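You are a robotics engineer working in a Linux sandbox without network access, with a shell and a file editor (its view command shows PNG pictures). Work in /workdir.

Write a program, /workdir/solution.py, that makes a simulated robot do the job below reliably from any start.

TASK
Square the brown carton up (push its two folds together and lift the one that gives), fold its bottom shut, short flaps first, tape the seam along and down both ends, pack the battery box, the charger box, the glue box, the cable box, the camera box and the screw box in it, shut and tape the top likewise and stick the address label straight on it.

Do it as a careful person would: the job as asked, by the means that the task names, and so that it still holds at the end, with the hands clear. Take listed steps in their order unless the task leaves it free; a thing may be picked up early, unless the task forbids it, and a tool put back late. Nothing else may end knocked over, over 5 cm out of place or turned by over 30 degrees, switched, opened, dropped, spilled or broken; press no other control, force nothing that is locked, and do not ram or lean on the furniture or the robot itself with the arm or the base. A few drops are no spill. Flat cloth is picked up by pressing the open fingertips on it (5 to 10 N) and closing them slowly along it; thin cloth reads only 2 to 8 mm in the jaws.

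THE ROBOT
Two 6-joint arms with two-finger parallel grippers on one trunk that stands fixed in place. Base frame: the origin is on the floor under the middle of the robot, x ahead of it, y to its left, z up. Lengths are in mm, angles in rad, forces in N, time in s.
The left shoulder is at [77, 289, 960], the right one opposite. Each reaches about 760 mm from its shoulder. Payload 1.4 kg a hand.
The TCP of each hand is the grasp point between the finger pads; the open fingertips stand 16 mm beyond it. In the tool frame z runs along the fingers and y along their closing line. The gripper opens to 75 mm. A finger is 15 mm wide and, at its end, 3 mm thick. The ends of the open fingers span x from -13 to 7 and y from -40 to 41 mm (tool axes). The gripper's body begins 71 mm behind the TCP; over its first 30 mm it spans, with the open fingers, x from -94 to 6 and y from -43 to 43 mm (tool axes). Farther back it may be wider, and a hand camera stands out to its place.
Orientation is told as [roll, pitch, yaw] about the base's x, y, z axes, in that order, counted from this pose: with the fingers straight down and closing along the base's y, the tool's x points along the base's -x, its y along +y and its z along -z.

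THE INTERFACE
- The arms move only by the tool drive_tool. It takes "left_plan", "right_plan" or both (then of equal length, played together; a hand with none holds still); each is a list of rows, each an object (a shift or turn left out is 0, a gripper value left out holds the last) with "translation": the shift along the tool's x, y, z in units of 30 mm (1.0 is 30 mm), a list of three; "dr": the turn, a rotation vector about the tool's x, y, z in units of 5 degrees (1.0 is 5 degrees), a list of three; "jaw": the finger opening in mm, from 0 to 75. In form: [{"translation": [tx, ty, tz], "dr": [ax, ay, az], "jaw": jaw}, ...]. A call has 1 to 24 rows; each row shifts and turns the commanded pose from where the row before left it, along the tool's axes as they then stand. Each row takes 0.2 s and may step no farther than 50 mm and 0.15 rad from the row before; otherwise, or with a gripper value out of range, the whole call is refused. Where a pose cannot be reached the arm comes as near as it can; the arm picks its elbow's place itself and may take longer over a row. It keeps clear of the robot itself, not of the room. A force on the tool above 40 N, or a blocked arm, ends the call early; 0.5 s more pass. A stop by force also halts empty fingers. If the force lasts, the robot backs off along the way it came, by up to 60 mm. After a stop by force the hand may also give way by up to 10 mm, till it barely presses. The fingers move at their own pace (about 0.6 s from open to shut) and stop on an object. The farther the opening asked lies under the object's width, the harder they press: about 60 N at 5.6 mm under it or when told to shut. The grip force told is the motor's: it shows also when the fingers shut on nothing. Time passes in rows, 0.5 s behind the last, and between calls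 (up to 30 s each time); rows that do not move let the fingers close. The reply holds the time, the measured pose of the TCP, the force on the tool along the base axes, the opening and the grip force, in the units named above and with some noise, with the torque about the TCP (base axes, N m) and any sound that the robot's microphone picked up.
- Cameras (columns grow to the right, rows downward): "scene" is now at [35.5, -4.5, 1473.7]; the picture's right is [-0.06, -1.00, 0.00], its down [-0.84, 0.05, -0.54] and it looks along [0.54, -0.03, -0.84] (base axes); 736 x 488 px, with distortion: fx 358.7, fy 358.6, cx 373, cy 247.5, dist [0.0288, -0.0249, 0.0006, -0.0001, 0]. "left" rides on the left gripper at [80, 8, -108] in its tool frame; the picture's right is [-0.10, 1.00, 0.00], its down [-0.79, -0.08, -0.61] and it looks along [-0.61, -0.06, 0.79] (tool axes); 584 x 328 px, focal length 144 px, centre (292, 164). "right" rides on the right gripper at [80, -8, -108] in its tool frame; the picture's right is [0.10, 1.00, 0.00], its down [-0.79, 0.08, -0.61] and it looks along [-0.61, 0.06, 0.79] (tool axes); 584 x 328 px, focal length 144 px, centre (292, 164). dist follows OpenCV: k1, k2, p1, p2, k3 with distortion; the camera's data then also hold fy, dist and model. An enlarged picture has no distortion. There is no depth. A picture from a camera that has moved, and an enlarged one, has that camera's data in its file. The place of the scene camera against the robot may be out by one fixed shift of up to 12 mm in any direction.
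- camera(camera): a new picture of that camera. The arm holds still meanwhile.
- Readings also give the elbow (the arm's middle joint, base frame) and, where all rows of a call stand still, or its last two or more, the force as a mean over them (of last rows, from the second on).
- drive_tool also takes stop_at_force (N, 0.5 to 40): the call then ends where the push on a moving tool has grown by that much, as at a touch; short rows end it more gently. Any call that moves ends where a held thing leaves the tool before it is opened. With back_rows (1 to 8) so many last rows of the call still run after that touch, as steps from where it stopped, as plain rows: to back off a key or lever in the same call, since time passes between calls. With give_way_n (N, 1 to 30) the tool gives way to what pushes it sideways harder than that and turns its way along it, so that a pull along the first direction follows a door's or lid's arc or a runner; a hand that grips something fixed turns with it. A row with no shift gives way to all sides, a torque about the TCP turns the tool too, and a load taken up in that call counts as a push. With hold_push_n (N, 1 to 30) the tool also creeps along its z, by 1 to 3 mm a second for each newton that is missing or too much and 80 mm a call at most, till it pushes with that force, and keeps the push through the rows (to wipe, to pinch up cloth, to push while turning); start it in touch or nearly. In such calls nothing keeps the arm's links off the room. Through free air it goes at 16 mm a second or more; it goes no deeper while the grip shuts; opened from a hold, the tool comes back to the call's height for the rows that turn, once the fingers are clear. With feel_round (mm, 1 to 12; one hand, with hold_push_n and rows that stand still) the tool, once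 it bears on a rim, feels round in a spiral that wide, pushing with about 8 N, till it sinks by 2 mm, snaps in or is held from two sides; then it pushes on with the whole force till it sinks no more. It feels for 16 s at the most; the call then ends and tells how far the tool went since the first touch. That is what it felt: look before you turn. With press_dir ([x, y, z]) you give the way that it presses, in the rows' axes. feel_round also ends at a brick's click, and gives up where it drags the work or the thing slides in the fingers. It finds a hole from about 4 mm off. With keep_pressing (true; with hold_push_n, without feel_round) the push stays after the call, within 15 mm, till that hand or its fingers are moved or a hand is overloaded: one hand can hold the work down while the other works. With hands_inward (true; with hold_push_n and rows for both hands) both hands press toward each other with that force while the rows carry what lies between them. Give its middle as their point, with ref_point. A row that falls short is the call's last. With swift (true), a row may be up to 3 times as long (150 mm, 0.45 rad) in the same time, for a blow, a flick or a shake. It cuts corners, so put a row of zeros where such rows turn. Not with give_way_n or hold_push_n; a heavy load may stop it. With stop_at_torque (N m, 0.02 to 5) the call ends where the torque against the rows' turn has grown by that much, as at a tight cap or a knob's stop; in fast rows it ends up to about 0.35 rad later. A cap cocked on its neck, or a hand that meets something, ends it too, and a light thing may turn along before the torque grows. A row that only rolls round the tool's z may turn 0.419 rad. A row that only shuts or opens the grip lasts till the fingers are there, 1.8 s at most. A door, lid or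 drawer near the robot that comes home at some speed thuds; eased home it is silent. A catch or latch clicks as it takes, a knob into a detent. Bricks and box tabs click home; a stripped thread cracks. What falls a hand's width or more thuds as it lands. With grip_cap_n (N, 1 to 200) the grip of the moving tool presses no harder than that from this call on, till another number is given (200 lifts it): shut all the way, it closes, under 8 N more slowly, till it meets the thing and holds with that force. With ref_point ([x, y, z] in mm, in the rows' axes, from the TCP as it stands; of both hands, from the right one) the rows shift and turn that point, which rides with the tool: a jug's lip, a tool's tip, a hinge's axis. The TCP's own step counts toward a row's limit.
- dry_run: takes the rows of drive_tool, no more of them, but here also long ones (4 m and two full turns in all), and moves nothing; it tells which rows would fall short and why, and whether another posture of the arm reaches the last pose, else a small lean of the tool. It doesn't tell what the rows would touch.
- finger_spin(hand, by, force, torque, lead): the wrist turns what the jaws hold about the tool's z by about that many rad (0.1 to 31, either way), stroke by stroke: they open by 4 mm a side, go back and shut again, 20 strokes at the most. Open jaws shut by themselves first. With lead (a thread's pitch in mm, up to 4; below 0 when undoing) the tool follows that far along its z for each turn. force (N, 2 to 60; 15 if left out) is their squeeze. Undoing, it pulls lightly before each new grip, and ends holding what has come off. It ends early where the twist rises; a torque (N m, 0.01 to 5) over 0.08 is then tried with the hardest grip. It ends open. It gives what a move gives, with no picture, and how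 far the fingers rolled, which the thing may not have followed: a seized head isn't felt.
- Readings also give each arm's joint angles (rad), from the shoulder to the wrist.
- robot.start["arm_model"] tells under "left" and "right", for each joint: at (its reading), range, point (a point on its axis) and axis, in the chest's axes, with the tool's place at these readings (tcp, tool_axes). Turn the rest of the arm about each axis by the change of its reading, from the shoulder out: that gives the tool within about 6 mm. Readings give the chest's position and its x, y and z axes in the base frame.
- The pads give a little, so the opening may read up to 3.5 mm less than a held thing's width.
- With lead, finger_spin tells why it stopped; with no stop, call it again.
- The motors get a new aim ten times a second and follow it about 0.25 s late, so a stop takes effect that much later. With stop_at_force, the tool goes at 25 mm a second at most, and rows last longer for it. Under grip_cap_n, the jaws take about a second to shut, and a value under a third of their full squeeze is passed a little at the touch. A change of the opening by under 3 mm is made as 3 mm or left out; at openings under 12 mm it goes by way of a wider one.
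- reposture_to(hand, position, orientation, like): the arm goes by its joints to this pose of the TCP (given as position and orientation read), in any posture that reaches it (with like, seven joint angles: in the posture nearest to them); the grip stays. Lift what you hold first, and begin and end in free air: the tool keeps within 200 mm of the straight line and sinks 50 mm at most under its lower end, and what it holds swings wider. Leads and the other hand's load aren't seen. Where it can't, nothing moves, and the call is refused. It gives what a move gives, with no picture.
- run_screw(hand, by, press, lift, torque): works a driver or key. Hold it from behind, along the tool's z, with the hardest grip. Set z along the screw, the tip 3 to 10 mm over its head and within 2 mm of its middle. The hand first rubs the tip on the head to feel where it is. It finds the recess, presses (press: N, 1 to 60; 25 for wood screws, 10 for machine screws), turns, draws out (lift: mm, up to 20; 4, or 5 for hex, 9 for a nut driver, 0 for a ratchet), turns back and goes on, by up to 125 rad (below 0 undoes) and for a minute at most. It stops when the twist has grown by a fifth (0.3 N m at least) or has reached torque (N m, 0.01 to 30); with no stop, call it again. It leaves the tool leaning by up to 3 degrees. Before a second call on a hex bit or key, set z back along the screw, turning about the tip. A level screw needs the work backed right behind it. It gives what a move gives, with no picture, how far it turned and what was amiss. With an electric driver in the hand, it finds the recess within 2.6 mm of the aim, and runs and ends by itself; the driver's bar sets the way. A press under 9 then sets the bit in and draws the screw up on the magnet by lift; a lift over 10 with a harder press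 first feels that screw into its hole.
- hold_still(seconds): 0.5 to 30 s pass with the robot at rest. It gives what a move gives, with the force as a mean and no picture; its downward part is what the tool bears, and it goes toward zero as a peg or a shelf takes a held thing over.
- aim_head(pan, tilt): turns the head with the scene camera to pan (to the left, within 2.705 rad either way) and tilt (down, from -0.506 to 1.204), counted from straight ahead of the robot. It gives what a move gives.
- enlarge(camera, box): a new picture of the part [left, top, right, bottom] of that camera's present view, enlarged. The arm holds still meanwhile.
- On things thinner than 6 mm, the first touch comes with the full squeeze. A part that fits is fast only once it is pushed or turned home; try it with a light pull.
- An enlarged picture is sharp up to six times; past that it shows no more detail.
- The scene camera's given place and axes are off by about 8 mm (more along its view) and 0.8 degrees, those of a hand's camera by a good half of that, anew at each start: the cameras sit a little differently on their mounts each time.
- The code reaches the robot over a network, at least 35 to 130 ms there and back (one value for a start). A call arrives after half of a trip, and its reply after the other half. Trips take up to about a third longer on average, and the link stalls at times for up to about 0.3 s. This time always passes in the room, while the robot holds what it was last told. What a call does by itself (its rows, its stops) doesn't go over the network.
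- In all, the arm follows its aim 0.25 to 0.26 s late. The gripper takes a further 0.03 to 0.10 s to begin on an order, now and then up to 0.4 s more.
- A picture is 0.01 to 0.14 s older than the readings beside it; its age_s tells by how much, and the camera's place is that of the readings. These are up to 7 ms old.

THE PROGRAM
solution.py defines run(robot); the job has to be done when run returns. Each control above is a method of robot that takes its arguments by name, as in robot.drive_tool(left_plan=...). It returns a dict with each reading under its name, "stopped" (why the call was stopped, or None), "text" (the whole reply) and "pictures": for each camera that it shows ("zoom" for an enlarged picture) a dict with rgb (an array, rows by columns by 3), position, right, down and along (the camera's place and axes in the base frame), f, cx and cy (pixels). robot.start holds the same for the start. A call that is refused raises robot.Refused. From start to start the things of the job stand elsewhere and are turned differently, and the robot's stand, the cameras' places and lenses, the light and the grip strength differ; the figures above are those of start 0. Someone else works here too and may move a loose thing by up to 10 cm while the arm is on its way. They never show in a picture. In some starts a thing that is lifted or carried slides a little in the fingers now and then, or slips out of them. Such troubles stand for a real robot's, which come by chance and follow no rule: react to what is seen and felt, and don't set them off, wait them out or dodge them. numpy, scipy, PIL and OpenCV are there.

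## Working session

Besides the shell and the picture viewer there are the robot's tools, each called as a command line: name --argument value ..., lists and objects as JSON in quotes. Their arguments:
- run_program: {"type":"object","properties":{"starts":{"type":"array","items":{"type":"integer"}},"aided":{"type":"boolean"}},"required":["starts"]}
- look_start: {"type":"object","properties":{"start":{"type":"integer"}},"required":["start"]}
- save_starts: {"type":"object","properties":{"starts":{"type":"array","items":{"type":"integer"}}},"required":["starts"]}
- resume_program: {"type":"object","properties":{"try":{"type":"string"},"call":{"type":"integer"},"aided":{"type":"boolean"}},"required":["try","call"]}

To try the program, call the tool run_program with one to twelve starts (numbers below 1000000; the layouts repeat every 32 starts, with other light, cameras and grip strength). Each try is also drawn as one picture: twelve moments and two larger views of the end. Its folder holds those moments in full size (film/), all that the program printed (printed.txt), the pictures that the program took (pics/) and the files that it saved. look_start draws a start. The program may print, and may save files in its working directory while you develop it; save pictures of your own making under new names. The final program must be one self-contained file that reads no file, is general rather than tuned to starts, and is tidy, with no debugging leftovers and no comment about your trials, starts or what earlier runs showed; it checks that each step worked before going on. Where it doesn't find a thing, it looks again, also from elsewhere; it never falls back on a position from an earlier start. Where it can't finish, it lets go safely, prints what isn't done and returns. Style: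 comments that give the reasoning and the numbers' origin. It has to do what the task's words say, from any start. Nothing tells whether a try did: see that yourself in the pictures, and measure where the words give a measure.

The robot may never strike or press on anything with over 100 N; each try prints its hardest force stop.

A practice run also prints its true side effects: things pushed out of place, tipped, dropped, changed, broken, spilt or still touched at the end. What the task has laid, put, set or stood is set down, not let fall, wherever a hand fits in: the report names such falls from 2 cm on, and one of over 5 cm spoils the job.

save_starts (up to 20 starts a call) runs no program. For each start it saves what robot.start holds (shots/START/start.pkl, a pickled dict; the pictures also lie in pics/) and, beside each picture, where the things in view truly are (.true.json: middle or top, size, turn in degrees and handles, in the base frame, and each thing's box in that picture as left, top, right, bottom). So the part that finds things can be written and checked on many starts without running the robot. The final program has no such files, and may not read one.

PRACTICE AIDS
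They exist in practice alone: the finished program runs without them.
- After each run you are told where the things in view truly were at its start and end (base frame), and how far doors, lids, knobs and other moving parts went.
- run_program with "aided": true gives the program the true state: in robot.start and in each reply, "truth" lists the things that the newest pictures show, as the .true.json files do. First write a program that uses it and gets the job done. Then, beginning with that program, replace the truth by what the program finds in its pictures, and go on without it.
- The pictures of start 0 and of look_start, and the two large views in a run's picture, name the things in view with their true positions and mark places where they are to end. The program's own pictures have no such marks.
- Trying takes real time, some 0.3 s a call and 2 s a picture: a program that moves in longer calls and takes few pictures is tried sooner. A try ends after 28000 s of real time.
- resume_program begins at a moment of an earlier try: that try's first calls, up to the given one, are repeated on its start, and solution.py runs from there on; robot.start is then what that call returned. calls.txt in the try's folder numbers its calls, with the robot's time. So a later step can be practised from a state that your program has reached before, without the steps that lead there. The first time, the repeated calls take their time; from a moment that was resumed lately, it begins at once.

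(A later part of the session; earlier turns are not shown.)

```bash
cd /workdir && cat src/things.py src/poses.py src/room.py
```

```text
# ---------------------------------------------------------------- the things' shapes

CORNERS = np.array(list(itertools.product((0, 1), repeat=3)), float)
# Length, width and height, in the order of packing.
BOXES = {"battery": (88, 52, 18), "charger": (72, 46, 34), "glue": (104, 30, 26),
         "cable": (84, 44, 24), "camera": (56, 42, 22), "screw": (58, 38, 20)}
# The carton: half its inner length and width, half a wall's height, flap length and card thickness.
HALF_LONG, HALF_WIDE, HALF_HIGH, FLAP, CARD = 120.0, 85.0, 51.0, 86.0, 3.6
# Height of the walls' middle when it rests on a long wall, the open top flaps, the other wall, the bottom.
MIDDLE = TABLE + vec(HALF_WIDE + CARD, HALF_HIGH + FLAP - 1, HALF_WIDE + CARD, HALF_HIGH + 1.5)
# Height of the shut flaps when the carton is upside down, and when it is upright.
TOP = {tipped: MIDDLE[tipped] + HALF_HIGH + 3 for tipped in (1, 3)}
WALLS, TIPPED = 3, 12
BOARD, BOARD_LEAN = (420.0, 297.0), 25.0
# The label juts 24 mm from its feeder; the fingertips take the first 12.
LABEL, LABEL_HEIGHT, LABEL_GRIP = (114.0, 76.0), 815.0, -45.0
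# The tape gun, seen from above with the handle toward -x, from the middle of its bounding box.
ROLL, ROLL_RADIUS, HUB_RADIUS, ROLLER, HANDLE_Y = vec(36.5, 10, 0), 53.5, 37.0, vec(142.5, -49, 0), -17.0
GUN_HEIGHT, GUN_WEIGHT, GUN_BALANCE = TABLE + 29, 4.4, vec(20, 0, 0)
# Tool poses in the gun's frame. Only with the camera toward the gun's head does the arm reach the whole seam.
CARRY_GRIP = vec(-70, HANDLE_Y, 0), leaning(0, 0, 0)
TAPE_GRIP = vec(-55, HANDLE_Y, 0), leaning(0, 0, 0, 180)


def block(low, high):
    return np.asarray(low, float) + CORNERS * np.subtract(high, low)


def on_table(state, height):
    """The pose of a thing whose state begins with x, y and yaw."""
    return vec(state[0], state[1], height), turn(Z, state[2])


def placed(parts, pose):
    return [part @ pose[1].T + pose[0] for part in parts]


def material_of(box):
    return "white" if box == "charger" else box


def box_shape(name, state):
    """The white box shows against the table by its bright top alone, the others by their colour."""
    (length, width, height), material = BOXES[name], material_of(name)
    foot = height if material == "white" else 0
    part = block((-length / 2, -width / 2, foot), (length / 2, width / 2, height))
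    return [(material, p) for p in placed([part], on_table(state, TABLE))]


def label_shape(state):
    """The state is x, y, yaw and height."""
    half = vec(*LABEL, 0) / 2
    return [("white", p) for p in placed([block(-half, half)], on_table(state, state[3]))]


def board_shape(state):
    half = BOARD[0] / 2
    foot, K = on_table(state, TABLE)
    return [("white", p) for p in placed([block((0, -half, 0), (3, half, BOARD[1]))], (foot, K @ turn(Y, BOARD_LEAN)))]


def gun_shape(pose):
    ring = np.array([(cos(a), sin(a), 0) for a in range(0, 360, 12)])
    roll, hub = np.vstack([ROLL + ROLL_RADIUS * ring + z * Z for z in (-24.5, 24.5)]), ROLL + HUB_RADIUS * ring + 24.5 * Z
    handle = block((-150, HANDLE_Y - 9.6, -16), (-22, HANDLE_Y + 9.6, 13.5))
    return list(zip(("tape", "red", "red"), placed([roll, hub, handle], pose)))


def finger_shape(pose):
    """The shut fingers as their own camera sees them: half widths along the tool's z, on the side toward it."""
    rungs = np.array([[(7, y, z), (7, -y, z)] for y, z in ((1.2, 10.1), (6.2, -16.5), (22.9, -56.7))])
    return [("black", p) for p in placed([np.vstack(rungs[:2]), np.vstack(rungs[1:])], pose)]


def carton_shape(state):
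    """The state is x, y, yaw, the angle of the walls (0 flat, 90 square) and the flaps' angles (0 open,
    90 shut): left, back, right and front at the bottom, then at the top. The carton begins lying on its
    front wall, bottom toward -x; the last entry tells how often it has been tipped away from the robot."""
    tipped = round(state[TIPPED])
    lean = 2 * HALF_WIDE * vec(0, -cos(state[3]), sin(state[3]))
    hinges = [vec(0, HALF_LONG, -HALF_WIDE), vec(0, HALF_LONG, -HALF_WIDE) + lean,
              vec(0, -HALF_LONG, -HALF_WIDE) + lean, vec(0, -HALF_LONG, -HALF_WIDE)]
    parts = []
    for side in range(4):
        start, run = hinges[side], hinges[(side + 1) % 4] - hinges[side]
        along = unit(run)
        out, high = np.cross(along, X), HALF_HIGH - (4 if side % 2 == 0 else 0)
        parts.append(start - high * X + CORNERS @ [2 * high * X, run, CARD * out])
        for end, angle in ((-1, state[4 + side]), (1, state[8 + side])):
            edge, face = end * cos(angle) * X - sin(angle) * out, end * sin(angle) * X + cos(angle) * out
            root = start + 3 * along + end * high * X + CARD / 2 * (out - face)
            parts.append(root + CORNERS @ [FLAP * edge, run - 6 * along, CARD * face])
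    middle, K = on_table(state, MIDDLE[tipped])
    return [("card", p) for p in placed(parts, (middle, K @ turn(Y, 90 * tipped)))]


@functools.lru_cache(64)
def shape_of(name, *state):
    if name in BOXES:
        return box_shape(name, state)
    if name == "gun":
        return gun_shape(on_table(state, GUN_HEIGHT))
    return {"carton": carton_shape, "label": label_shape, "board": board_shape}[name](state)


# ---------------------------------------------------------------- the hands' poses at the carton

def ledge_pose(place, ahead, height):
    """The left fingertip's corner at the near edge of the flat carton, leant so far that the rising flap misses
    it; leant more to the right where the carton is hard to reach."""
    return tip_at(local(place, ahead, -16, height), leaning(place[2], 34, -np.clip(25 - (place[1] + 150) / 4, 25, 45), 90), TIP_CORNER)


def lifting_pose(place, angle, table=TABLE + 2.5):
    """The right fingers as a wedge under the right fold; as that rises they move to the face of its wall."""
    R = leaning(place[2], 10, 40)
    at_fold = local(place, -35, -HALF_LONG - 172 * cos(angle), table + 2 + 172 * sin(angle)) + R[:, 2] * min(4 + angle, 25)
    on_wall = local(place, -20, -HALF_LONG - 150 * cos(angle) - 8 * sin(angle), table + 2 + 150 * sin(angle) - 8 * cos(angle))
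    return tip_at(at_fold + (on_wall - at_fold) * np.clip((angle - 60) / 30, 0, 1), R)


def poke_pose(hand, stop, lean, off=0.0):
    """A shut fingertip on an end wall. A stop is the point between the fingertips, the carton's yaw and how far it
    has been tipped; the lean is forward and inward."""
    (point, yaw, tipped), side = stop, SIDE[hand]
    return tip_at(point + turn(Z, yaw) @ Y * side * (HALF_LONG + 3 + off), leaning(yaw, lean[0] - tipped, -lean[1] * side))


def short_flap_pose(hand, place, top, angle, off=3.0):
    """A fingertip outside a short flap. Past 100 degrees it moves toward the crease and stands more upright,
    to stay clear of the end wall."""
    side, past = SIDE[hand], max(angle - 100, 0)
    arm = 68 - 0.3 * past
    point = local(place, 0, side * (HALF_LONG + 1 - arm * sin(angle) + off * cos(angle)), top - 4 + arm * cos(angle) + off * sin(angle))
    return tip_at(point, leaning(place[2], 5, -side * (28 - 0.3 * past), 90 * side))


def long_flap_pose(hand, place, top, angle, off=3.0):
    """The left fingertip outside the near long flap, the right one outside the far flap, leant as its reach needs."""
    side, arm = SIDE[hand], 70 - 0.2 * max(angle - 50, 0)
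    point = local(place, -side * (HALF_WIDE + 2 - arm * sin(angle) + off * cos(angle)), 5 * side - 5, top - 1 + arm * cos(angle) + off * sin(angle))
    forward = 10 if hand == "left" else np.clip(6 + (math.hypot(place[0] + 25, place[1] + 280) - 450) / 2.5, 6, 24)
    return tip_at(point, leaning(place[2], forward, -48 * side, 90 * side))


def straddle_pose(place, top, above):
    """The open left fingers astride the seam, one on each long flap."""
    return tip_at(local(place, 0, 45, top + 1 + above), leaning(place[2], 0, -55, 90), TIP_CORNER)


def pin_pose(place, top, above):
    """The left fingertip on the far flap, beside the roller's track."""
    return tip_at(local(place, 66, 30, top + above), leaning(place[2] - 142, 52, 0, -90))


def taping_pose(place, held, along, height, pitch, aside=0.0):
    """The right hand level, across the seam, with the gun's head down and pitched toward the way it goes. The
    place given is the roller's; held is the gun's pose in the tool frame."""
    gun = tip_at(local(place, aside, along, height), leaning(place[2], 90, 0, pitch) @ TAPE_GRIP[1].T, ROLLER)
    return compose(gun, inverse(held))


def gun_balls(held):
    balls = np.array([(*ROLL, 56), (*ROLLER, 14), (*(ROLL + ROLLER) / 2, 30), (-110, HANDLE_Y, 0, 17), (-142, HANDLE_Y, 0, 17)])
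    return np.column_stack([balls[:, :3] @ held[1].T + held[0], balls[:, 3]])


def box_balls(name, held):
    length, width, height = BOXES[name]
    points = np.array([(x * (length - height) / 2, y * (width - height) / 2, height / 2) for x in (-1, 0, 1) for y in (-1, 1)])
    return np.column_stack([points @ held[1].T + held[0], np.full(6, height / 2)])


def hand_for(name):
    return "right" if name == "gun" else "left"


def frame_of(name, state):
    return on_table(state, GUN_HEIGHT if name == "gun" else TABLE)


def grasps_for(name, upright=False):
    """Tool poses in a thing's own frame, the plainest first. For packing only nearly upright ones will do; they hold
    a box 18 mm off its middle, so that the hand's bulk and its camera both fit between the carton's ends."""
    if name == "gun":
        return [TAPE_GRIP] + [(CARRY_GRIP[0], leaning(0, forward, 0)) for forward in (0, 15, 30, 40) if not upright]
    length, _, height = BOXES[name]
    leans = [(10, 0)] if upright else [(f * s, side) for side in (0, 9, -9) for f in range(0, 51, 10) for s in (1, -1)]
    yaws = (0, 180) if upright or length > 60 else (0, 180, 90, 270)
    return [tip_at(turn(Z, yaw) @ vec(18 * upright, 0, max(height - 15, 5 + 10 * abs(sin(forward)))), leaning(yaw, forward, side))
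            for forward, side in leans for yaw in yaws]


def width_in(name, grasp):
    """How wide the thing is between the fingers."""
    return 21.0 if name == "gun" else BOXES[name][1 if abs(grasp[1][1, 1]) > 0.7 else 0]


# Where each box goes: how far ahead of the carton's middle, on which other box, and how far the hand leans for it
# to get its bulk past the wall. The ends stay free for the short flaps to swing in.
LANES = {"battery": (-3, (), 0), "charger": (54, (), 22), "glue": (-55, (), -14),
         "cable": (-3, ("battery",), 0), "camera": (50, ("charger",), 18), "screw": (-3, ("battery", "cable"), 0)}


def packing_pose(place, name, grasp):
    """The left hand lengthwise in the carton, camera to the left: only so does it fit in."""
    ahead, under, lean = LANES[name]
    height = TABLE + 2 * CARD + sum(BOXES[other][2] for other in under) + BOXES[name][1] / 2 * abs(sin(lean))
    K = turn(Z, place[2]) @ turn(Y, -lean) @ turn(Z, 90 if grasp[1][0, 0] > 0 else -90)
    return compose((local(place, ahead, 0, height), K), grasp)


def entry_pose(place, lean):
    """A held box just over the open top flaps."""
    return tip_at(local(place, 0, -12, MIDDLE[3] + HALF_HIGH + FLAP + 42), leaning(place[2], lean * 2 / 3, -lean, 90))


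def label_pose(place, along, height, roll, lean=55):
    """The left fingers slanting down toward the label, one over and one under it."""
    return tip_at(local(place, along, 0, height), leaning(place[2], lean, 0, roll))


def label_spot(place):
    """On the near long flap, long side along the seam, as the board shows it."""
    return vec(*local(place, -42, 0, 0)[:2], place[2] - 90)


def dab_pose(spot, along, across, above=0.0):
    """The right fingertip on the label."""
    return tip_at(local(spot, along, across, TOP[3] + above), leaning(spot[2], -25, 25))


def poke_point(place, tipped, offset):
    """The point between the fingertips: so far from the walls' middle toward the top flaps."""
    return local(place, 0, 0, MIDDLE[tipped]) + turn(Z, place[2]) @ turn(Y, 90 * tipped) @ X * offset


def moving_way(start, end, tipped):
    """Stops that lift the carton just off the table, held over its centre of mass, and set it down elsewhere."""
    a, b = (poke_point(place, tipped, (0, -10, 0, 18)[tipped]) for place in (start, end))
    return [(a, start[2], 0)] + [(a + (b - a) * t + 7 * Z, start[2] + (end[2] - start[2]) * t, 0) for t in (0, 0.25, 0.5, 0.75, 1)] + [(b, end[2], 0)]


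def tipping_way(start, end, tipped):
    """Stops that turn the carton a quarter round its centre of mass, its lowest edge 20 mm over the table."""
    offset = 13 if tipped else 0
    a, b = poke_point(start, tipped, offset), poke_point(end, tipped + 1, offset)
    way = [(a, start[2], 0)]
    for angle in range(0, 91, 15):
        point = a + (b - a) * angle / 90
        point[2] = TABLE + 20 + (a[2] - TABLE) * cos(angle) + (b[2] - TABLE) * sin(angle)
        way.append((point, start[2] + (end[2] - start[2]) * angle / 90, angle))
    return way + [(b - Z, end[2], 90)]


def squeeze_for(way):
    """Newtons on each end wall: turning the carton over in the air needs more than shifting it."""
    return 10.0 if way[-1][2] else 8.0


def flat_between(a, b, t):
    """The flat carton part of the way from one place to another, turning about its own middle."""
    start, end = local(a, 0, -HALF_WIDE, 0), local(b, 0, -HALF_WIDE, 0)
    yaw = a[2] + wrap(b[2] - a[2]) * t
    return vec(*local((*(start + (end - start) * t)[:2], yaw), 0, HALF_WIDE, 0)[:2], yaw)


def flat_footprint(place, left=HALF_LONG):
    return footprint(place, (-HALF_HIGH - FLAP, HALF_HIGH + FLAP), (-HALF_LONG - 2 * HALF_WIDE, left))


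# ---------------------------------------------------------------- keeping clear

# A finger as balls (x, y from its pad, z, radius), then the gripper's body and the camera on its stalk.
FINGER_BALLS = np.array([(-8, 1, 12, 4), (2, 1, 12, 4), (-20, 3, -15, 6), (0, 3, -15, 6), (-55, 8, -55, 8), (-3, 8, -55, 8), (-35, 25, -55, 8)])
BODY_BALLS = np.array([(-44 + r * cos(a), 0.85 * r * sin(a), z, 12) for z, r in ((-81, 38), (-100, 38), (-135, 28), (-166, 25)) for a in range(0, 360, 45)]
                      + [(30, 0, -112, 10), (55, 0, -112, 10), (83, 0, -112, 22)])
# The robot's own stand and the post of its head, as far as the robot keeps its arms off them.
STAND = [(vec(0, 0, 429), np.eye(3), vec(158, 430, 429)), (vec(-60, 0, 1100), np.eye(3), vec(40, 40, 400))]
TABLE_TOP = vec(600, 0, TABLE - 50), np.eye(3), vec(420, 1100, 50)


def tip_at(point, R, tip=TIP):
    return point - R @ tip, R


def local(place, *point):
    """A point given ahead of and left of a place (x, y, yaw), and by its height over the floor."""
    return vec(place[0], place[1], 0) + turn(Z, place[2]) @ vec(*point)


def cuboid(shape, K):
    """Middle, axes and half sizes of the block with these axes that holds the shape."""
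    corners = np.vstack([points for _, points in shape]) @ K
    return K @ (corners.max(0) + corners.min(0)) / 2, K, np.ptp(corners, axis=0) / 2


def arm_balls(hand, pose, width, carried=EMPTY):
    """Balls (x, y, z, radius) that cover the hand, what it carries, and the arm."""
    finger = FINGER_BALLS + (0, width / 2, 0, 0)
    balls = np.vstack([finger, finger * (1, -1, 1, 1), BODY_BALLS, carried])
    balls[:, :3] = balls[:, :3] @ pose[1].T + pose[0]
    q = joints_for(hand, *pose)
    if q is None:
        return balls
    swung, fore = from_rotvec(-SIDE[hand] * q[0] * Z), q[1] + q[2] - FORE_BEND
    upper, forearm = (length * swung @ vec(math.sin(angle), 0, math.cos(angle)) for length, angle in ((UPPER, q[1]), (FORE, fore)))
    elbow, wrist = vec(60, 300 * SIDE[hand], 960) + 20 * swung @ X + upper, pose[0] - pose[1] @ TCP_FROM_WRIST
    links = [(*(elbow - upper * t), 50) for t in (0.25, 0.5, 0.75, 1)] + [(*(elbow + forearm * t), 50 - 10 * t) for t in (0, 0.25, 0.5, 0.75, 1)]
    # The wrist's motor juts out square to the last link.
    motor = np.cross(wrist - elbow - forearm, swung @ Y) / WRIST_LINK
    return np.vstack([balls, links, (*wrist, 40), (*(wrist + 36 * motor), 30), (*(wrist + 66 * motor), 32)])


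def gap(balls, blocks):
    """The least distance between any ball and any block; negative where they overlap."""
    least = 1000.0
    for middle, K, half in blocks:
        beyond = np.abs((balls[:, :3] - middle) @ K) - half
        least = min(least, (np.linalg.norm(np.maximum(beyond, 0), axis=1) + np.minimum(beyond.max(1), 0) - balls[:, 3]).min())
    return least


def gap_between(balls, others):
    return (np.linalg.norm(balls[:, None, :3] - others[:, :3], axis=2) - balls[:, 3:] - others[:, 3]).min()


def footprint(place, ahead, left):
    """Balls just over the table that fill these two ranges, ahead of and left of a place."""
    spans = [np.linspace(low + 10, high - 10, int((high - low) / 22) + 1) for low, high in (ahead, left)]
    points = np.array([(a, b, TABLE + 12) for a in spans[0] for b in spans[1]])
    return np.column_stack([points @ turn(Z, place[2]).T + vec(*place[:2], 0), np.full(len(points), 10.0)])


def best_of(options, rating):
    """The first option that is rated 1 or more, else the best one; and its rating."""
    best = (None, -math.inf)
    for option in options:
        mark = rating(option)
        if mark > best[1]:
            best = option, mark
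        if mark >= 1:
            break
    return best


def places_near(place, xs, ys, yaws):
    """A grid of places, those nearest to the given one first; a degree counts like 3 mm."""
    return sorted((vec(*option) for option in itertools.product(xs, ys, yaws)), key=lambda option: distance(option, place))


def distance(a, b):
    return math.hypot(a[0] - b[0], a[1] - b[1], 3 * wrap(a[2] - b[2]))
```

```bash
cd /workdir && cat src/scene.py src/plan.py
```

```text
# ---------------------------------------------------------------- what is where

# Here the arms are out of the scene camera's way.
REST = both(lambda hand: (vec(150, 540 * SIDE[hand], 1000), leaning(60 * SIDE[hand], 0, 0)))
# Pan and tilt of the head: the first shows the whole table, the others are for a second look.
HEAD = ((-0.15, 1.0), (0.2, 1.0), (-0.5, 0.95))
# Fingertip places and leanings from which the left hand looks at the table (mirrored for the right one).
# They turn every joint far enough to tell its zero from the others'.
SURVEY = (((330, 260, 900), (-20, 0, 0, 0)), ((400, 130, 880), (-30, 5, 0, -70)), ((400, 60, 900), (-35, 10, 0, 70)),
          ((430, -20, 900), (-45, 25, 25, 0)), ((350, 120, 900), (-30, 10, -35, 20)), ((450, 60, 930), (-40, 65, 0, 90)),
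          ((280, 120, 900), (-45, -12, 0, -30)), ((400, 80, 900), (0, 20, -42, 0)))
# A thing counts as seen when this share of its outline lies on edges of the right colour.
SEEN = 0.5


class Scene:
    """What is known about the things on the table, and moves that keep clear of them."""

    def __init__(self, robot, arms):
        self.robot, self.arms, self.grey = robot, arms, {}
        self.world = {key: np.zeros(len(spread)) for key, spread in ERRORS.items()}
        self.world.update({name: np.zeros(3) for name in ("gun", *BOXES)}, slip=np.zeros(6),
                          label=vec(0, 0, 0, LABEL_HEIGHT), carton=vec(0, 0, 0, 2, *[0] * 9))
        self.on_table, self.feeder, self.overview = set(), None, None

    def look(self, camera, box=None):
        if box is None:
            picture = self.robot.camera(camera=camera)["pictures"][camera]
        else:
            picture = self.robot.enlarge(camera=camera, box=box)["pictures"]["zoom"]
        view = View(picture, camera, self.arms.reply)
        # The cameras keep their exposure, so the table's grey is measured once.
        if camera not in self.grey:
            self.grey[camera] = view.table_grey(self.world)
        view.balance(self.grey[camera])
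        if camera == "scene":
            view.hide(np.vstack([arm_balls(hand, self.arms.pose(hand), self.arms.width(hand)) for hand in HANDS]), self.world)
        return view

    def look_closer(self, *names):
        """An enlarged scene picture of these things, with 20 px to spare around them."""
        self.overview.q = both(lambda hand: read_joints(self.arms.reply, hand))
        corners = np.vstack([points for name in names for _, points in self.overview.shape(name, self.world)])
        pixels, size = self.overview.pixels(corners, self.world), vec(*self.overview.light.shape[::-1])
        half = size / 2 * np.clip(((np.ptp(pixels, axis=0) + 40) / size).max(), 0.2, 1)
        middle = np.clip((pixels.min(0) + pixels.max(0)) / 2, half, size - half)
        return self.look("scene", [int(edge) for edge in (*(middle - half), *(middle + half))])

    def aim(self, pan, tilt):
        self.robot.aim_head(pan=pan, tilt=tilt)
        self.overview = self.look("scene")

    def locate(self, name, views, spread=(15, 15, 8), play=25):
        """Correct a thing's state from these views. False, with the state as it was, if it is not there."""
        before = self.world[name]
        if fit(self.world, views, [name], {name: spread}, (play, 10, 4)) > SEEN:
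            return True
        self.world[name] = before
        return False

    def seek(self, name, fresh=True):
        """Seek a flat thing on the whole table, if need be with the head turned elsewhere."""
        for aim in HEAD:
            fresh = fresh or aim != HEAD[0]
            if fresh:
                self.aim(*aim)
            place, score = search(self.overview, self.world, name, (self.on_table | {"board"}) - {name})
            self.world[name] = np.r_[place, self.world[name][3:]]
            found = score > 0.3 and self.locate(name, [self.look_closer(name) if fresh else self.overview], (25, 25, 12), 40)
            if found:
                break
        if aim != HEAD[0]:
            self.aim(*HEAD[0])
        self.on_table = self.on_table | {name} if found else self.on_table - {name}
        return found

    def find(self, name, fresh=True):
        if not self.seek(name, fresh):
            raise Failed(f"the {name} is not in sight")

    def turn_right_way_round(self, view):
        """The flat carton's upper layer has a dark slot 170 mm from its left fold and 240 from its right one."""
        state = self.world["carton"]

        def darkness(y):
            line = [[local(state, x, y + across, TABLE + 13) for across in range(-9, 10)] for x in (-120, -100, -80, 80, 100, 120)]
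            return -np.nanmean(np.min(lookup(view.light, view.pixels(np.array(line), self.world)), axis=1))

        if darkness(-HALF_LONG) > darkness(HALF_LONG - 2 * HALF_WIDE):
            self.world["carton"] = np.r_[local(state, 0, -2 * HALF_WIDE, 0)[:2], wrap(state[2] + 180), state[3:]]

    def survey(self):
        """Find everything, then let both hands look at it: one fit of all the pictures gives the things' places
        together with the errors of the cameras and the arms."""
        world, marks = self.world, ["carton", *BOXES]
        self.rest()
        self.aim(*HEAD[0])
        world["table"] = find_table(self.overview, world)
        world["board"] = find_board(self.overview, world)
        for name in ("gun", "carton", "label", *BOXES):
            self.find(name, fresh=False)
        self.feeder = world["label"][:3]
        views = [self.look_closer("carton", "gun"), self.look_closer("label", *BOXES)]
        self.turn_right_way_round(views[0])
        for hand in HANDS:
            own, mirror = [], vec(SIDE[hand], 1, SIDE[hand], SIDE[hand])
            for (x, y, z), lean in SURVEY:
                self.go(hand, tip_at(vec(x, y if hand == "left" else -y - 80, z), leaning(*mirror * lean)))
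                own.append(self.look(hand))
            self.rest(hand)
            fit(world, own, marks + ["fingers"], {key: ERRORS[key] for key in (hand, hand + " camera")}, (40, 20, 10))
            views += own
        if fit(world, views, marks + ["fingers"], {**ERRORS, **dict.fromkeys(marks, (30, 30, 10))}, (8, 5, 3)) < 0.6:
            raise Failed("the cameras do not agree on where the things are")
        for hand in HANDS:
            self.arms.arm[hand].calibrate(world[hand])
        world["table"], world["board"] = find_table(self.overview, world), find_board(self.overview, world)
        if not (self.locate("gun", views[:1]) and self.locate("label", views[1:2])):
            raise Failed("the tape gun or the label is not where it was first seen")
        self.feeder = world["label"][:3]

    def fixtures(self):
        """The blocks that stay: the board, made thick, and the feeder with the label that juts from it."""
        if self.feeder is None:
            return []
        middle, K, half = cuboid(shape_of("board", *self.world["board"]), turn(Z, self.world["board"][2]) @ turn(Y, BOARD_LEAN))
        return [(middle + 40 * K[:, 0], K, half + 40 * X), (local(self.feeder, 14, 0, TABLE + 38), turn(Z, self.feeder[2]), vec(72, 60, 38))]

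    def block_of(self, name, state=None):
        state = self.world[name] if state is None else state
        if name in BOXES:
            return (*on_table(state, TABLE + BOXES[name][2] / 2), vec(*BOXES[name]) / 2)
        if name == "gun":
            return (*on_table(state, GUN_HEIGHT), vec(155, 64, 29))
        return cuboid(shape_of(name, *state), turn(Z, state[2]))

    def blocks(self, *but):
        return self.fixtures() + [self.block_of(name) for name in self.on_table - {"label", *but}]

    def room(self, hand, pose, blocks, push=(0, 0, 0), jaw=0.0, carried=None):
        """1 or more where a pose is well within reach and clear of the blocks, below 0 where it cannot be taken.
        The robot tests its stand against the command, which lies beyond the pose by the bend of the joints."""
        arm = self.arms.arm[hand]
        q = arm.joints(*pose)
        if slack(q) < 0:
            return slack(q) / 0.1
        q = q + arm.bend(q, vec(*push))
        return min(slack(q) / 0.1, gap(arm_balls(hand, pose_for(hand, q), jaw), STAND) / 12,
                   gap(arm_balls(hand, pose, jaw, arm.carried if carried is None else carried), blocks) / 12)

    def go(self, hand, pose, jaw=None, but=()):
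        """A free move: straight in the joints if that is clear, else raised, else drawn in toward the shoulder."""
        arms, arm = self.arms, self.arms.arm[hand]
        start, end, drawn_in = arm.q, arm.joints(*pose), arm.joints(*REST[hand])
        if slack(end) < 0:
            raise Failed(f"the {hand} hand cannot reach {np.round(pose[0])}")
        other = HANDS[hand == "left"]
        other_arm = arm_balls(other, arms.goal(other), arms.width(other), arms.arm[other].carried)
        blocks, width = self.blocks(*but) + STAND + [TABLE_TOP], max(arms.width(hand), jaw or 0)
        pace = 0.6 if len(arm.carried) else 1.0

        def raised(q, by):
            return np.clip(q + vec(0, -by, 0, by, 0, 0), np.minimum(q, LOW + 0.05), np.maximum(q, HIGH - 0.05))

        def rating(route):
            path = [arm.goal] + arms.arc(hand, route, 0.6)
            gaps = np.array([min(gap(balls, blocks), gap_between(balls, other_arm) - 20)
                             for balls in (arm_balls(hand, step, width, arm.carried) for step in path)])
            # 20 mm are wanted, except near an end that has less itself.
            steps = np.arange(len(path))
            return 1.2 + (gaps - np.minimum(20, np.minimum(gaps[0] + 4 * steps, gaps[-1] + 4 * steps[::-1]))).min() / 10

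        routes = [[start, end]] + [[start, raised(start, a), raised(end, b), end]
                                   for a, b in ((0, 0.15), (0.15, 0), (0.15, 0.15), (0, 0.3), (0.3, 0), (0.3, 0.3), (0.5, 0.5))]
        routes += [[start, raised(start, a), np.r_[start[0], drawn_in[1:]], np.r_[end[0], drawn_in[1:]], raised(end, a), end] for a in (0.2, 0.4)]
        route, mark = best_of(routes, rating)
        if mark < -1.5:
            raise Failed(f"the {hand} hand has no clear way to {np.round(pose[0])}")
        arm.trim[:] = 0
        arms.play({hand: arms.arc(hand, route, pace)}, jaw=None if jaw is None else {hand: jaw}, push={hand: np.zeros(3)})

    def rest(self, *hands):
        for hand in hands or HANDS:
            if apart(self.arms.goal(hand), REST[hand])[0] > 30 or self.arms.width(hand) > 5:
                self.go(hand, REST[hand], jaw=0)

    def see_carton(self, *others):
        """Look at the standing carton. If it is not as expected, seek it at the middle of the brown patch, turned
        either way, and also in the other given states."""
        state = self.world["carton"]
        spread = (15, 15, 8, 6, *np.where(state[4:12] == 90, 3, 12))
        if self.locate("carton", [self.look_closer("carton")], spread):
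            return
        self.aim(*HEAD[0])
        brown = patches(from_above(self.overview, self.world, self.overview.likeliest("card"), TABLE + 90) > 0.5, 150 ** 2)
        found = []
        for guess, turned in itertools.product((state, *others) if brown else (), range(-45, 46, 15)):
            trial = {**self.world, "carton": np.r_[brown[0].mean(0), guess[2] + turned, guess[3:]]}
            found.append((fit(trial, [self.overview], ["carton"], {"carton": (50, 50, 12, 25, *spread[4:])}, (60, 25, 10, 4)), trial["carton"]))
        self.world["carton"] = max(found, key=lambda pair: pair[0], default=(0, state))[1]
        if not self.locate("carton", [self.look_closer("carton")], spread):
            self.world["carton"] = state
            raise Failed("the carton is not in sight as it should be")

    def sees_inside(self, name):
        """Whether the left hand, over the open carton, sees that box's colour on 6 square cm of its inside."""
        view = self.look("left")
        spots = np.array([[local(self.world["carton"], a, b, TABLE + 30) for a in range(-80, 81, 3)] for b in range(-110, 111, 3)])
        like = lookup(view.likeliest(material_of(name)).astype(np.float32), view.pixels(spots, self.world))
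        return np.sum(like > 0.4) * 3 ** 2 > 600

    def sees_tape(self, top):
        """Whether the card is redder in the middle than beside it, all along the seam and down the end wall that
        faces the camera. The tape's ratio of red to green is 8 to 23 % above the card's."""
        view, place = self.look_closer("carton"), self.world["carton"]
        redness = np.log((view.rgb[..., 0] + 1) / (view.rgb[..., 1] + 1))
        stations = [(along, top) for along in range(-100, 101, 25)] + [(HALF_LONG + CARD, top - down) for down in (15, 30)]

        def at(*asides):
            points = np.array([[local(place, aside, *station) for aside in asides] for station in stations])
            return lookup(redness, view.pixels(points, self.world)).mean(1)

        self.dbg = at(-11, -7, 7, 11) - at(-60, -45, 45, 60)
        return bool(np.all(at(-11, -7, 7, 11) > at(-60, -45, 45, 60) + 0.04))


# ---------------------------------------------------------------- where to work

LEDGE_PUSH, PIN_PUSH = vec(2, 0, -10), vec(0, -3, -13)


class Plan:
    """The work places. Each is the one nearest to a handy spot at which all the poses of its step are in reach and
    clear of the fixtures. keep_out is the space that the steps need, as balls; loose things must leave it."""

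    def __init__(self, scene):
        self.scene, self.near = scene, scene.world["table"][0][0]
        self.fixtures, self.keep_out = scene.fixtures(), np.zeros((0, 4))
        flat, handy = scene.world["carton"][:3], vec(np.clip(self.near + 110, 400, 430), -50, 0)
        xs, ys = range(340, 461, 15), range(-5, -171, -15)
        self.tipping = self.choose(places_near(handy, xs, ys, [0]), self.tipping_needs)
        # Both arms reach a seam only when it runs slantwise, from far right to near left.
        self.taping = self.choose(places_near(vec(430, -105, 44), range(400, 451, 10), range(-75, -136, -10), (41, 44, 47)), self.taping_needs)
        self.packing = self.choose([self.tipping] + places_near(self.tipping, xs, ys, [0]), self.packing_needs)
        self.keep_out_when_square = self.keep_out
        options = places_near(flat, range(425, 561, 15), range(-60, -261, -20), (-8, 0, 8, 16))
        self.squaring = self.choose([flat] + options if abs(flat[2]) < 20 else options, self.squaring_needs)
        self.drag_route(flat)

    def choose(self, places, needs):
        """needs gives what the carton covers, a first rating and the poses, each with its push and its load."""
        best = -math.inf

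        def rating(place):
            nonlocal best
            covered, mark, poses = needs(place)
            mark = min(mark, gap(covered, self.fixtures) / 12)
            for hand, pose, push, carried in poses if mark > best else ():
                mark = min(mark, self.scene.room(hand, pose, self.fixtures, push, carried=carried))
                if mark <= best:
                    break
            best = max(best, mark)
            return mark

        place, _ = best_of(places, rating)
        covered, _, poses = needs(place)
        self.keep_out = np.vstack([self.keep_out, covered, *(arm_balls(hand, pose, 0, carried) for hand, pose, _, carried in poses)])
        self.keep_out = self.keep_out[self.keep_out[:, 2] - self.keep_out[:, 3] < TABLE + 75]
        return place

    def support(self, place, least):
        """The rating of a place that must be at least so far from the table's near edge."""
        return (place[0] - self.near - least) / 15

    def pokes(self, way, blocks):
        """For each hand the lean with which it can follow these stops, and the worse of the two ratings."""
        tips = way[-1][2] > 0
        leans = [(forward, inward) for inward in (42, 36, 50, 58) for forward in ((70, 64, 76, 58) if tips else (40, 55, 65, 25, 10))]

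        def rating(hand, lean):
            mark = math.inf
            for stop, off in ((way[0], 40), (way[-1], 40), (way[0], 0), (way[len(way) // 2], 0), (way[-1], 0)):
                push = turn(Z, stop[1]) @ Y * -SIDE[hand] * (0 if off else squeeze_for(way))
                mark = min(mark, self.scene.room(hand, poke_pose(hand, stop, lean, off), blocks, push))
                if mark < -1:
                    break
            return mark

        found = both(lambda hand: best_of(leans, functools.partial(rating, hand)))
        return both(lambda hand: found[hand][0]), min(mark for _, mark in found.values())

    def poking(self, way):
        leans, _ = self.pokes(way, self.fixtures)
        for hand, stop, off in itertools.product(HANDS, (way[0], way[-1]), (0, 40)):
            yield hand, poke_pose(hand, stop, leans[hand], off), turn(Z, stop[1]) @ Y * -SIDE[hand] * (0 if off else squeeze_for(way)), EMPTY

    @staticmethod
    def folding(place, top):
        for hand in HANDS:
            for angle, off in ((0, 18), (90, 3)):
                for pose_of in (short_flap_pose, long_flap_pose):
                    yield hand, shifted(pose_of(hand, place, top, angle, off), (0 if angle else 35) * Z), (0, 0, 0), EMPTY

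    def squaring_needs(self, place):
        def poses():
            yield "left", ledge_pose(place, -150, TABLE), (0, 0, -3), EMPTY
            yield "left", ledge_pose(place, -129, TABLE + CARD), LEDGE_PUSH, EMPTY
            for angle in (0, 30, 148):
                yield "right", lifting_pose(place, angle), (0, 0, 0), EMPTY
            yield "right", shifted(lifting_pose(place, 0), -20 * Y), (0, 0, 0), EMPTY
            yield from self.poking(moving_way(place, self.tipping, 0))
        return flat_footprint(place, HALF_LONG + 70), self.support(place, 150), poses()

    def tipping_needs(self, place):
        def poses():
            yield from self.folding(place, TOP[1])
            for tipped in (0, 1):
                yield from self.poking(tipping_way(place, place, tipped))
        return footprint(place, (-148, 148), (-126, 126)), self.support(place, 50), poses()

    def taping_needs(self, place):
        """The roller pushes the carton along by up to 25 mm, so the last wall may stand at 160."""
        held = gun_in_hand(np.zeros(6))
        leaving = ((160, 10, -55), (160, -54, -58), (205, -58, -25), (205, 55, -25))

        def poses():
            for tipped, top in TOP.items():
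                for along, up, pitch in ((-165, -55, 25), (-130, 12, 25), *leaving):
                    yield "right", taping_pose(place, held, along, top + up, pitch), (0, 0, 0), gun_balls(held)
                for pose_of in (straddle_pose, pin_pose):
                    yield "left", pose_of(place, top, 0), turn(Z, place[2]) @ PIN_PUSH, EMPTY
                yield "left", pin_pose(place, top, 30), (0, 0, 0), EMPTY
                yield from self.poking(moving_way(self.tipping, place, tipped))

        # The robot keeps its arms 25 mm farther apart than their balls need; the gun may come 10 mm into them.
        pinning, between = arm_balls("left", pin_pose(place, TOP[1], 0), 0), math.inf
        for pose in (taping_pose(place, held, along, TOP[1] + up, pitch) for along, up, pitch in leaving):
            between = min(between, gap_between(pinning, arm_balls("right", pose, 22)) - 25, gap_between(pinning, gun_balls(compose(pose, held))) + 10)
        covered = np.vstack([footprint((*place[:2], yaw), (-92, 92), (-126, 150)) for yaw in (0, place[2] / 2, place[2])])
        return covered, min(self.support(place, 65), between / 12), poses()

    def packing_needs(self, place):
        def poses():
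            yield from self.folding(place, TOP[3])
            yield "left", entry_pose(place, 24), (0, 0, 0), EMPTY
            for name in BOXES:
                yield "left", packing_pose(place, name, grasps_for(name, upright=True)[0]), (0, 0, 0), EMPTY
        return footprint(place, (-92, 92), (-126, 126)), self.support(place, 40), poses()

    def label_grasp(self, place):
        """The roll and lean with which the left hand gets at the label past the shut carton, and their rating."""
        label, carton = self.scene.world["label"], (*on_table(place, MIDDLE[3]), vec(HALF_WIDE, HALF_LONG, HALF_HIGH) + CARD)
        return best_of([(roll, lean) for lean in (55, 65, 45, 75) for roll in (90, -90)], lambda grasp: min(
            *(self.scene.room("left", label_pose(label, along, LABEL_HEIGHT, *grasp), [carton], jaw=26) for along in (-95, LABEL_GRIP)),
            *(self.scene.room("left", label_pose(label_spot(place), along, TOP[3] + up, grasp[0]), []) for along, up in ((-11, 110), (-85, 8)))))

    def labelling_needs(self, place):
        def poses():
            yield "right", dab_pose(label_spot(place), -42, 22), (0, 0, -4), EMPTY
            yield "right", dab_pose(label_spot(place), 42, 22, 40), (0, 0, 0), EMPTY
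            yield from self.poking(moving_way(self.taping, place, 3))
        return footprint(place, (-92, 92), (-126, 126)), min(self.support(place, 65), self.label_grasp(place)[1]), poses()

    def drag_route(self, start):
        """Where the flat carton is dragged to: straight to the squaring place, or by way of one other."""
        end, blocks = self.squaring, self.fixtures + STAND
        if distance(start, end) < 1:
            return []
        least = min(10, *(gap(flat_footprint(place), blocks) for place in (start, end)))

        def swept(stops):
            return [flat_between(a, b, t) for a, b in zip([start] + stops, stops) for t in np.linspace(0, 1, 2 + int(distance(a, b) / 30))]

        def rating(stops):
            return min(min(1.3 + (gap(flat_footprint(place), blocks) - least) / 10, (local(place, 0, -HALF_WIDE, 0)[0] - self.near - 80) / 15)
                       for place in swept(stops))

        halfway = flat_between(start, end, 0.5)
        detours = places_near(halfway, halfway[0] + np.arange(-90, 31, 30), halfway[1] + np.arange(-120, 61, 30), (start[2], halfway[2], end[2]))
        stops, _ = best_of([[end]] + [[via, end] for via in detours], rating)
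        self.keep_out = np.vstack([self.keep_out, *map(flat_footprint, swept(stops))])
        return stops

    def grasp_room(self, name, state, grasp, blocks):
        """The rating of a grasp on a thing at this place, with the fingers open, and of the pose above it."""
        hand, pose = hand_for(name), compose(frame_of(name, state), grasp)
        jaw = width_in(name, grasp) + 14
        mark = self.scene.room(hand, pose, blocks, jaw=jaw, carried=EMPTY)
        return mark if mark < -1 else min(mark, self.scene.room(hand, shifted(pose, 55 * Z), blocks, jaw=jaw, carried=EMPTY))

    def out_of_the_way(self, name, state):
        """The rating of a place for a box or the gun: below 0 in the way of the work, 0.3 or more outside it, the
        more the better it can be taken upright when its turn comes."""
        mark = gap(self.keep_out, [self.scene.block_of(name, state)]) / 8
        if mark < 0.3:
            return mark - 0.3
        standing = (*on_table(self.packing, TABLE + 95), vec(HALF_WIDE + 8, HALF_LONG + 8, 95))
        blocks = self.scene.blocks(name, "carton") + [standing]
        return np.clip(0.5 + best_of(grasps_for(name, upright=True), lambda grasp: self.grasp_room(name, state, grasp, blocks))[1], 0.3, mark)

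    def parking(self, name, grasp):
        """The best place for a thing that will be held with this grasp, and its rating."""
        (near, right), (_, left) = self.scene.world["table"]
        state, others = self.scene.world[name], self.scene.blocks(name)
        if name == "gun":
            options = places_near(state, np.arange(near + 60, 690, 30), np.arange(max(right + 110, -760), -330, 30), range(-10, 101, 15))
        else:
            # Filling up from the near left corner leaves the most room for the rest.
            corner = vec(near, min(left, 480), 0)
            options = places_near(corner, np.arange(near + 35, 560, 15), np.arange(corner[1] - 30, 0, -15), [0])
            options = [option + (0, 0, yaw) for option in options for yaw in (0, 180, -90, 90, -45, 135)]

        def rating(option):
            middle, K, half = self.scene.block_of(name, option)
            extent = np.abs(K) @ half
            mark = 1.0 if name == "gun" else min(option[0] - extent[0] - near, left - option[1] - extent[1]) / 8
            if mark >= 0:
                mark = min(mark, (gap(footprint(option, (-half[0], half[0]), (-half[1], half[1])), others) - 12) / 10)
            if mark >= 0:
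                mark = min(mark, self.grasp_room(name, option, grasp, others))
            return mark - 100 if mark < 0 else min(mark, self.out_of_the_way(name, option))

        return best_of(options, rating)
```

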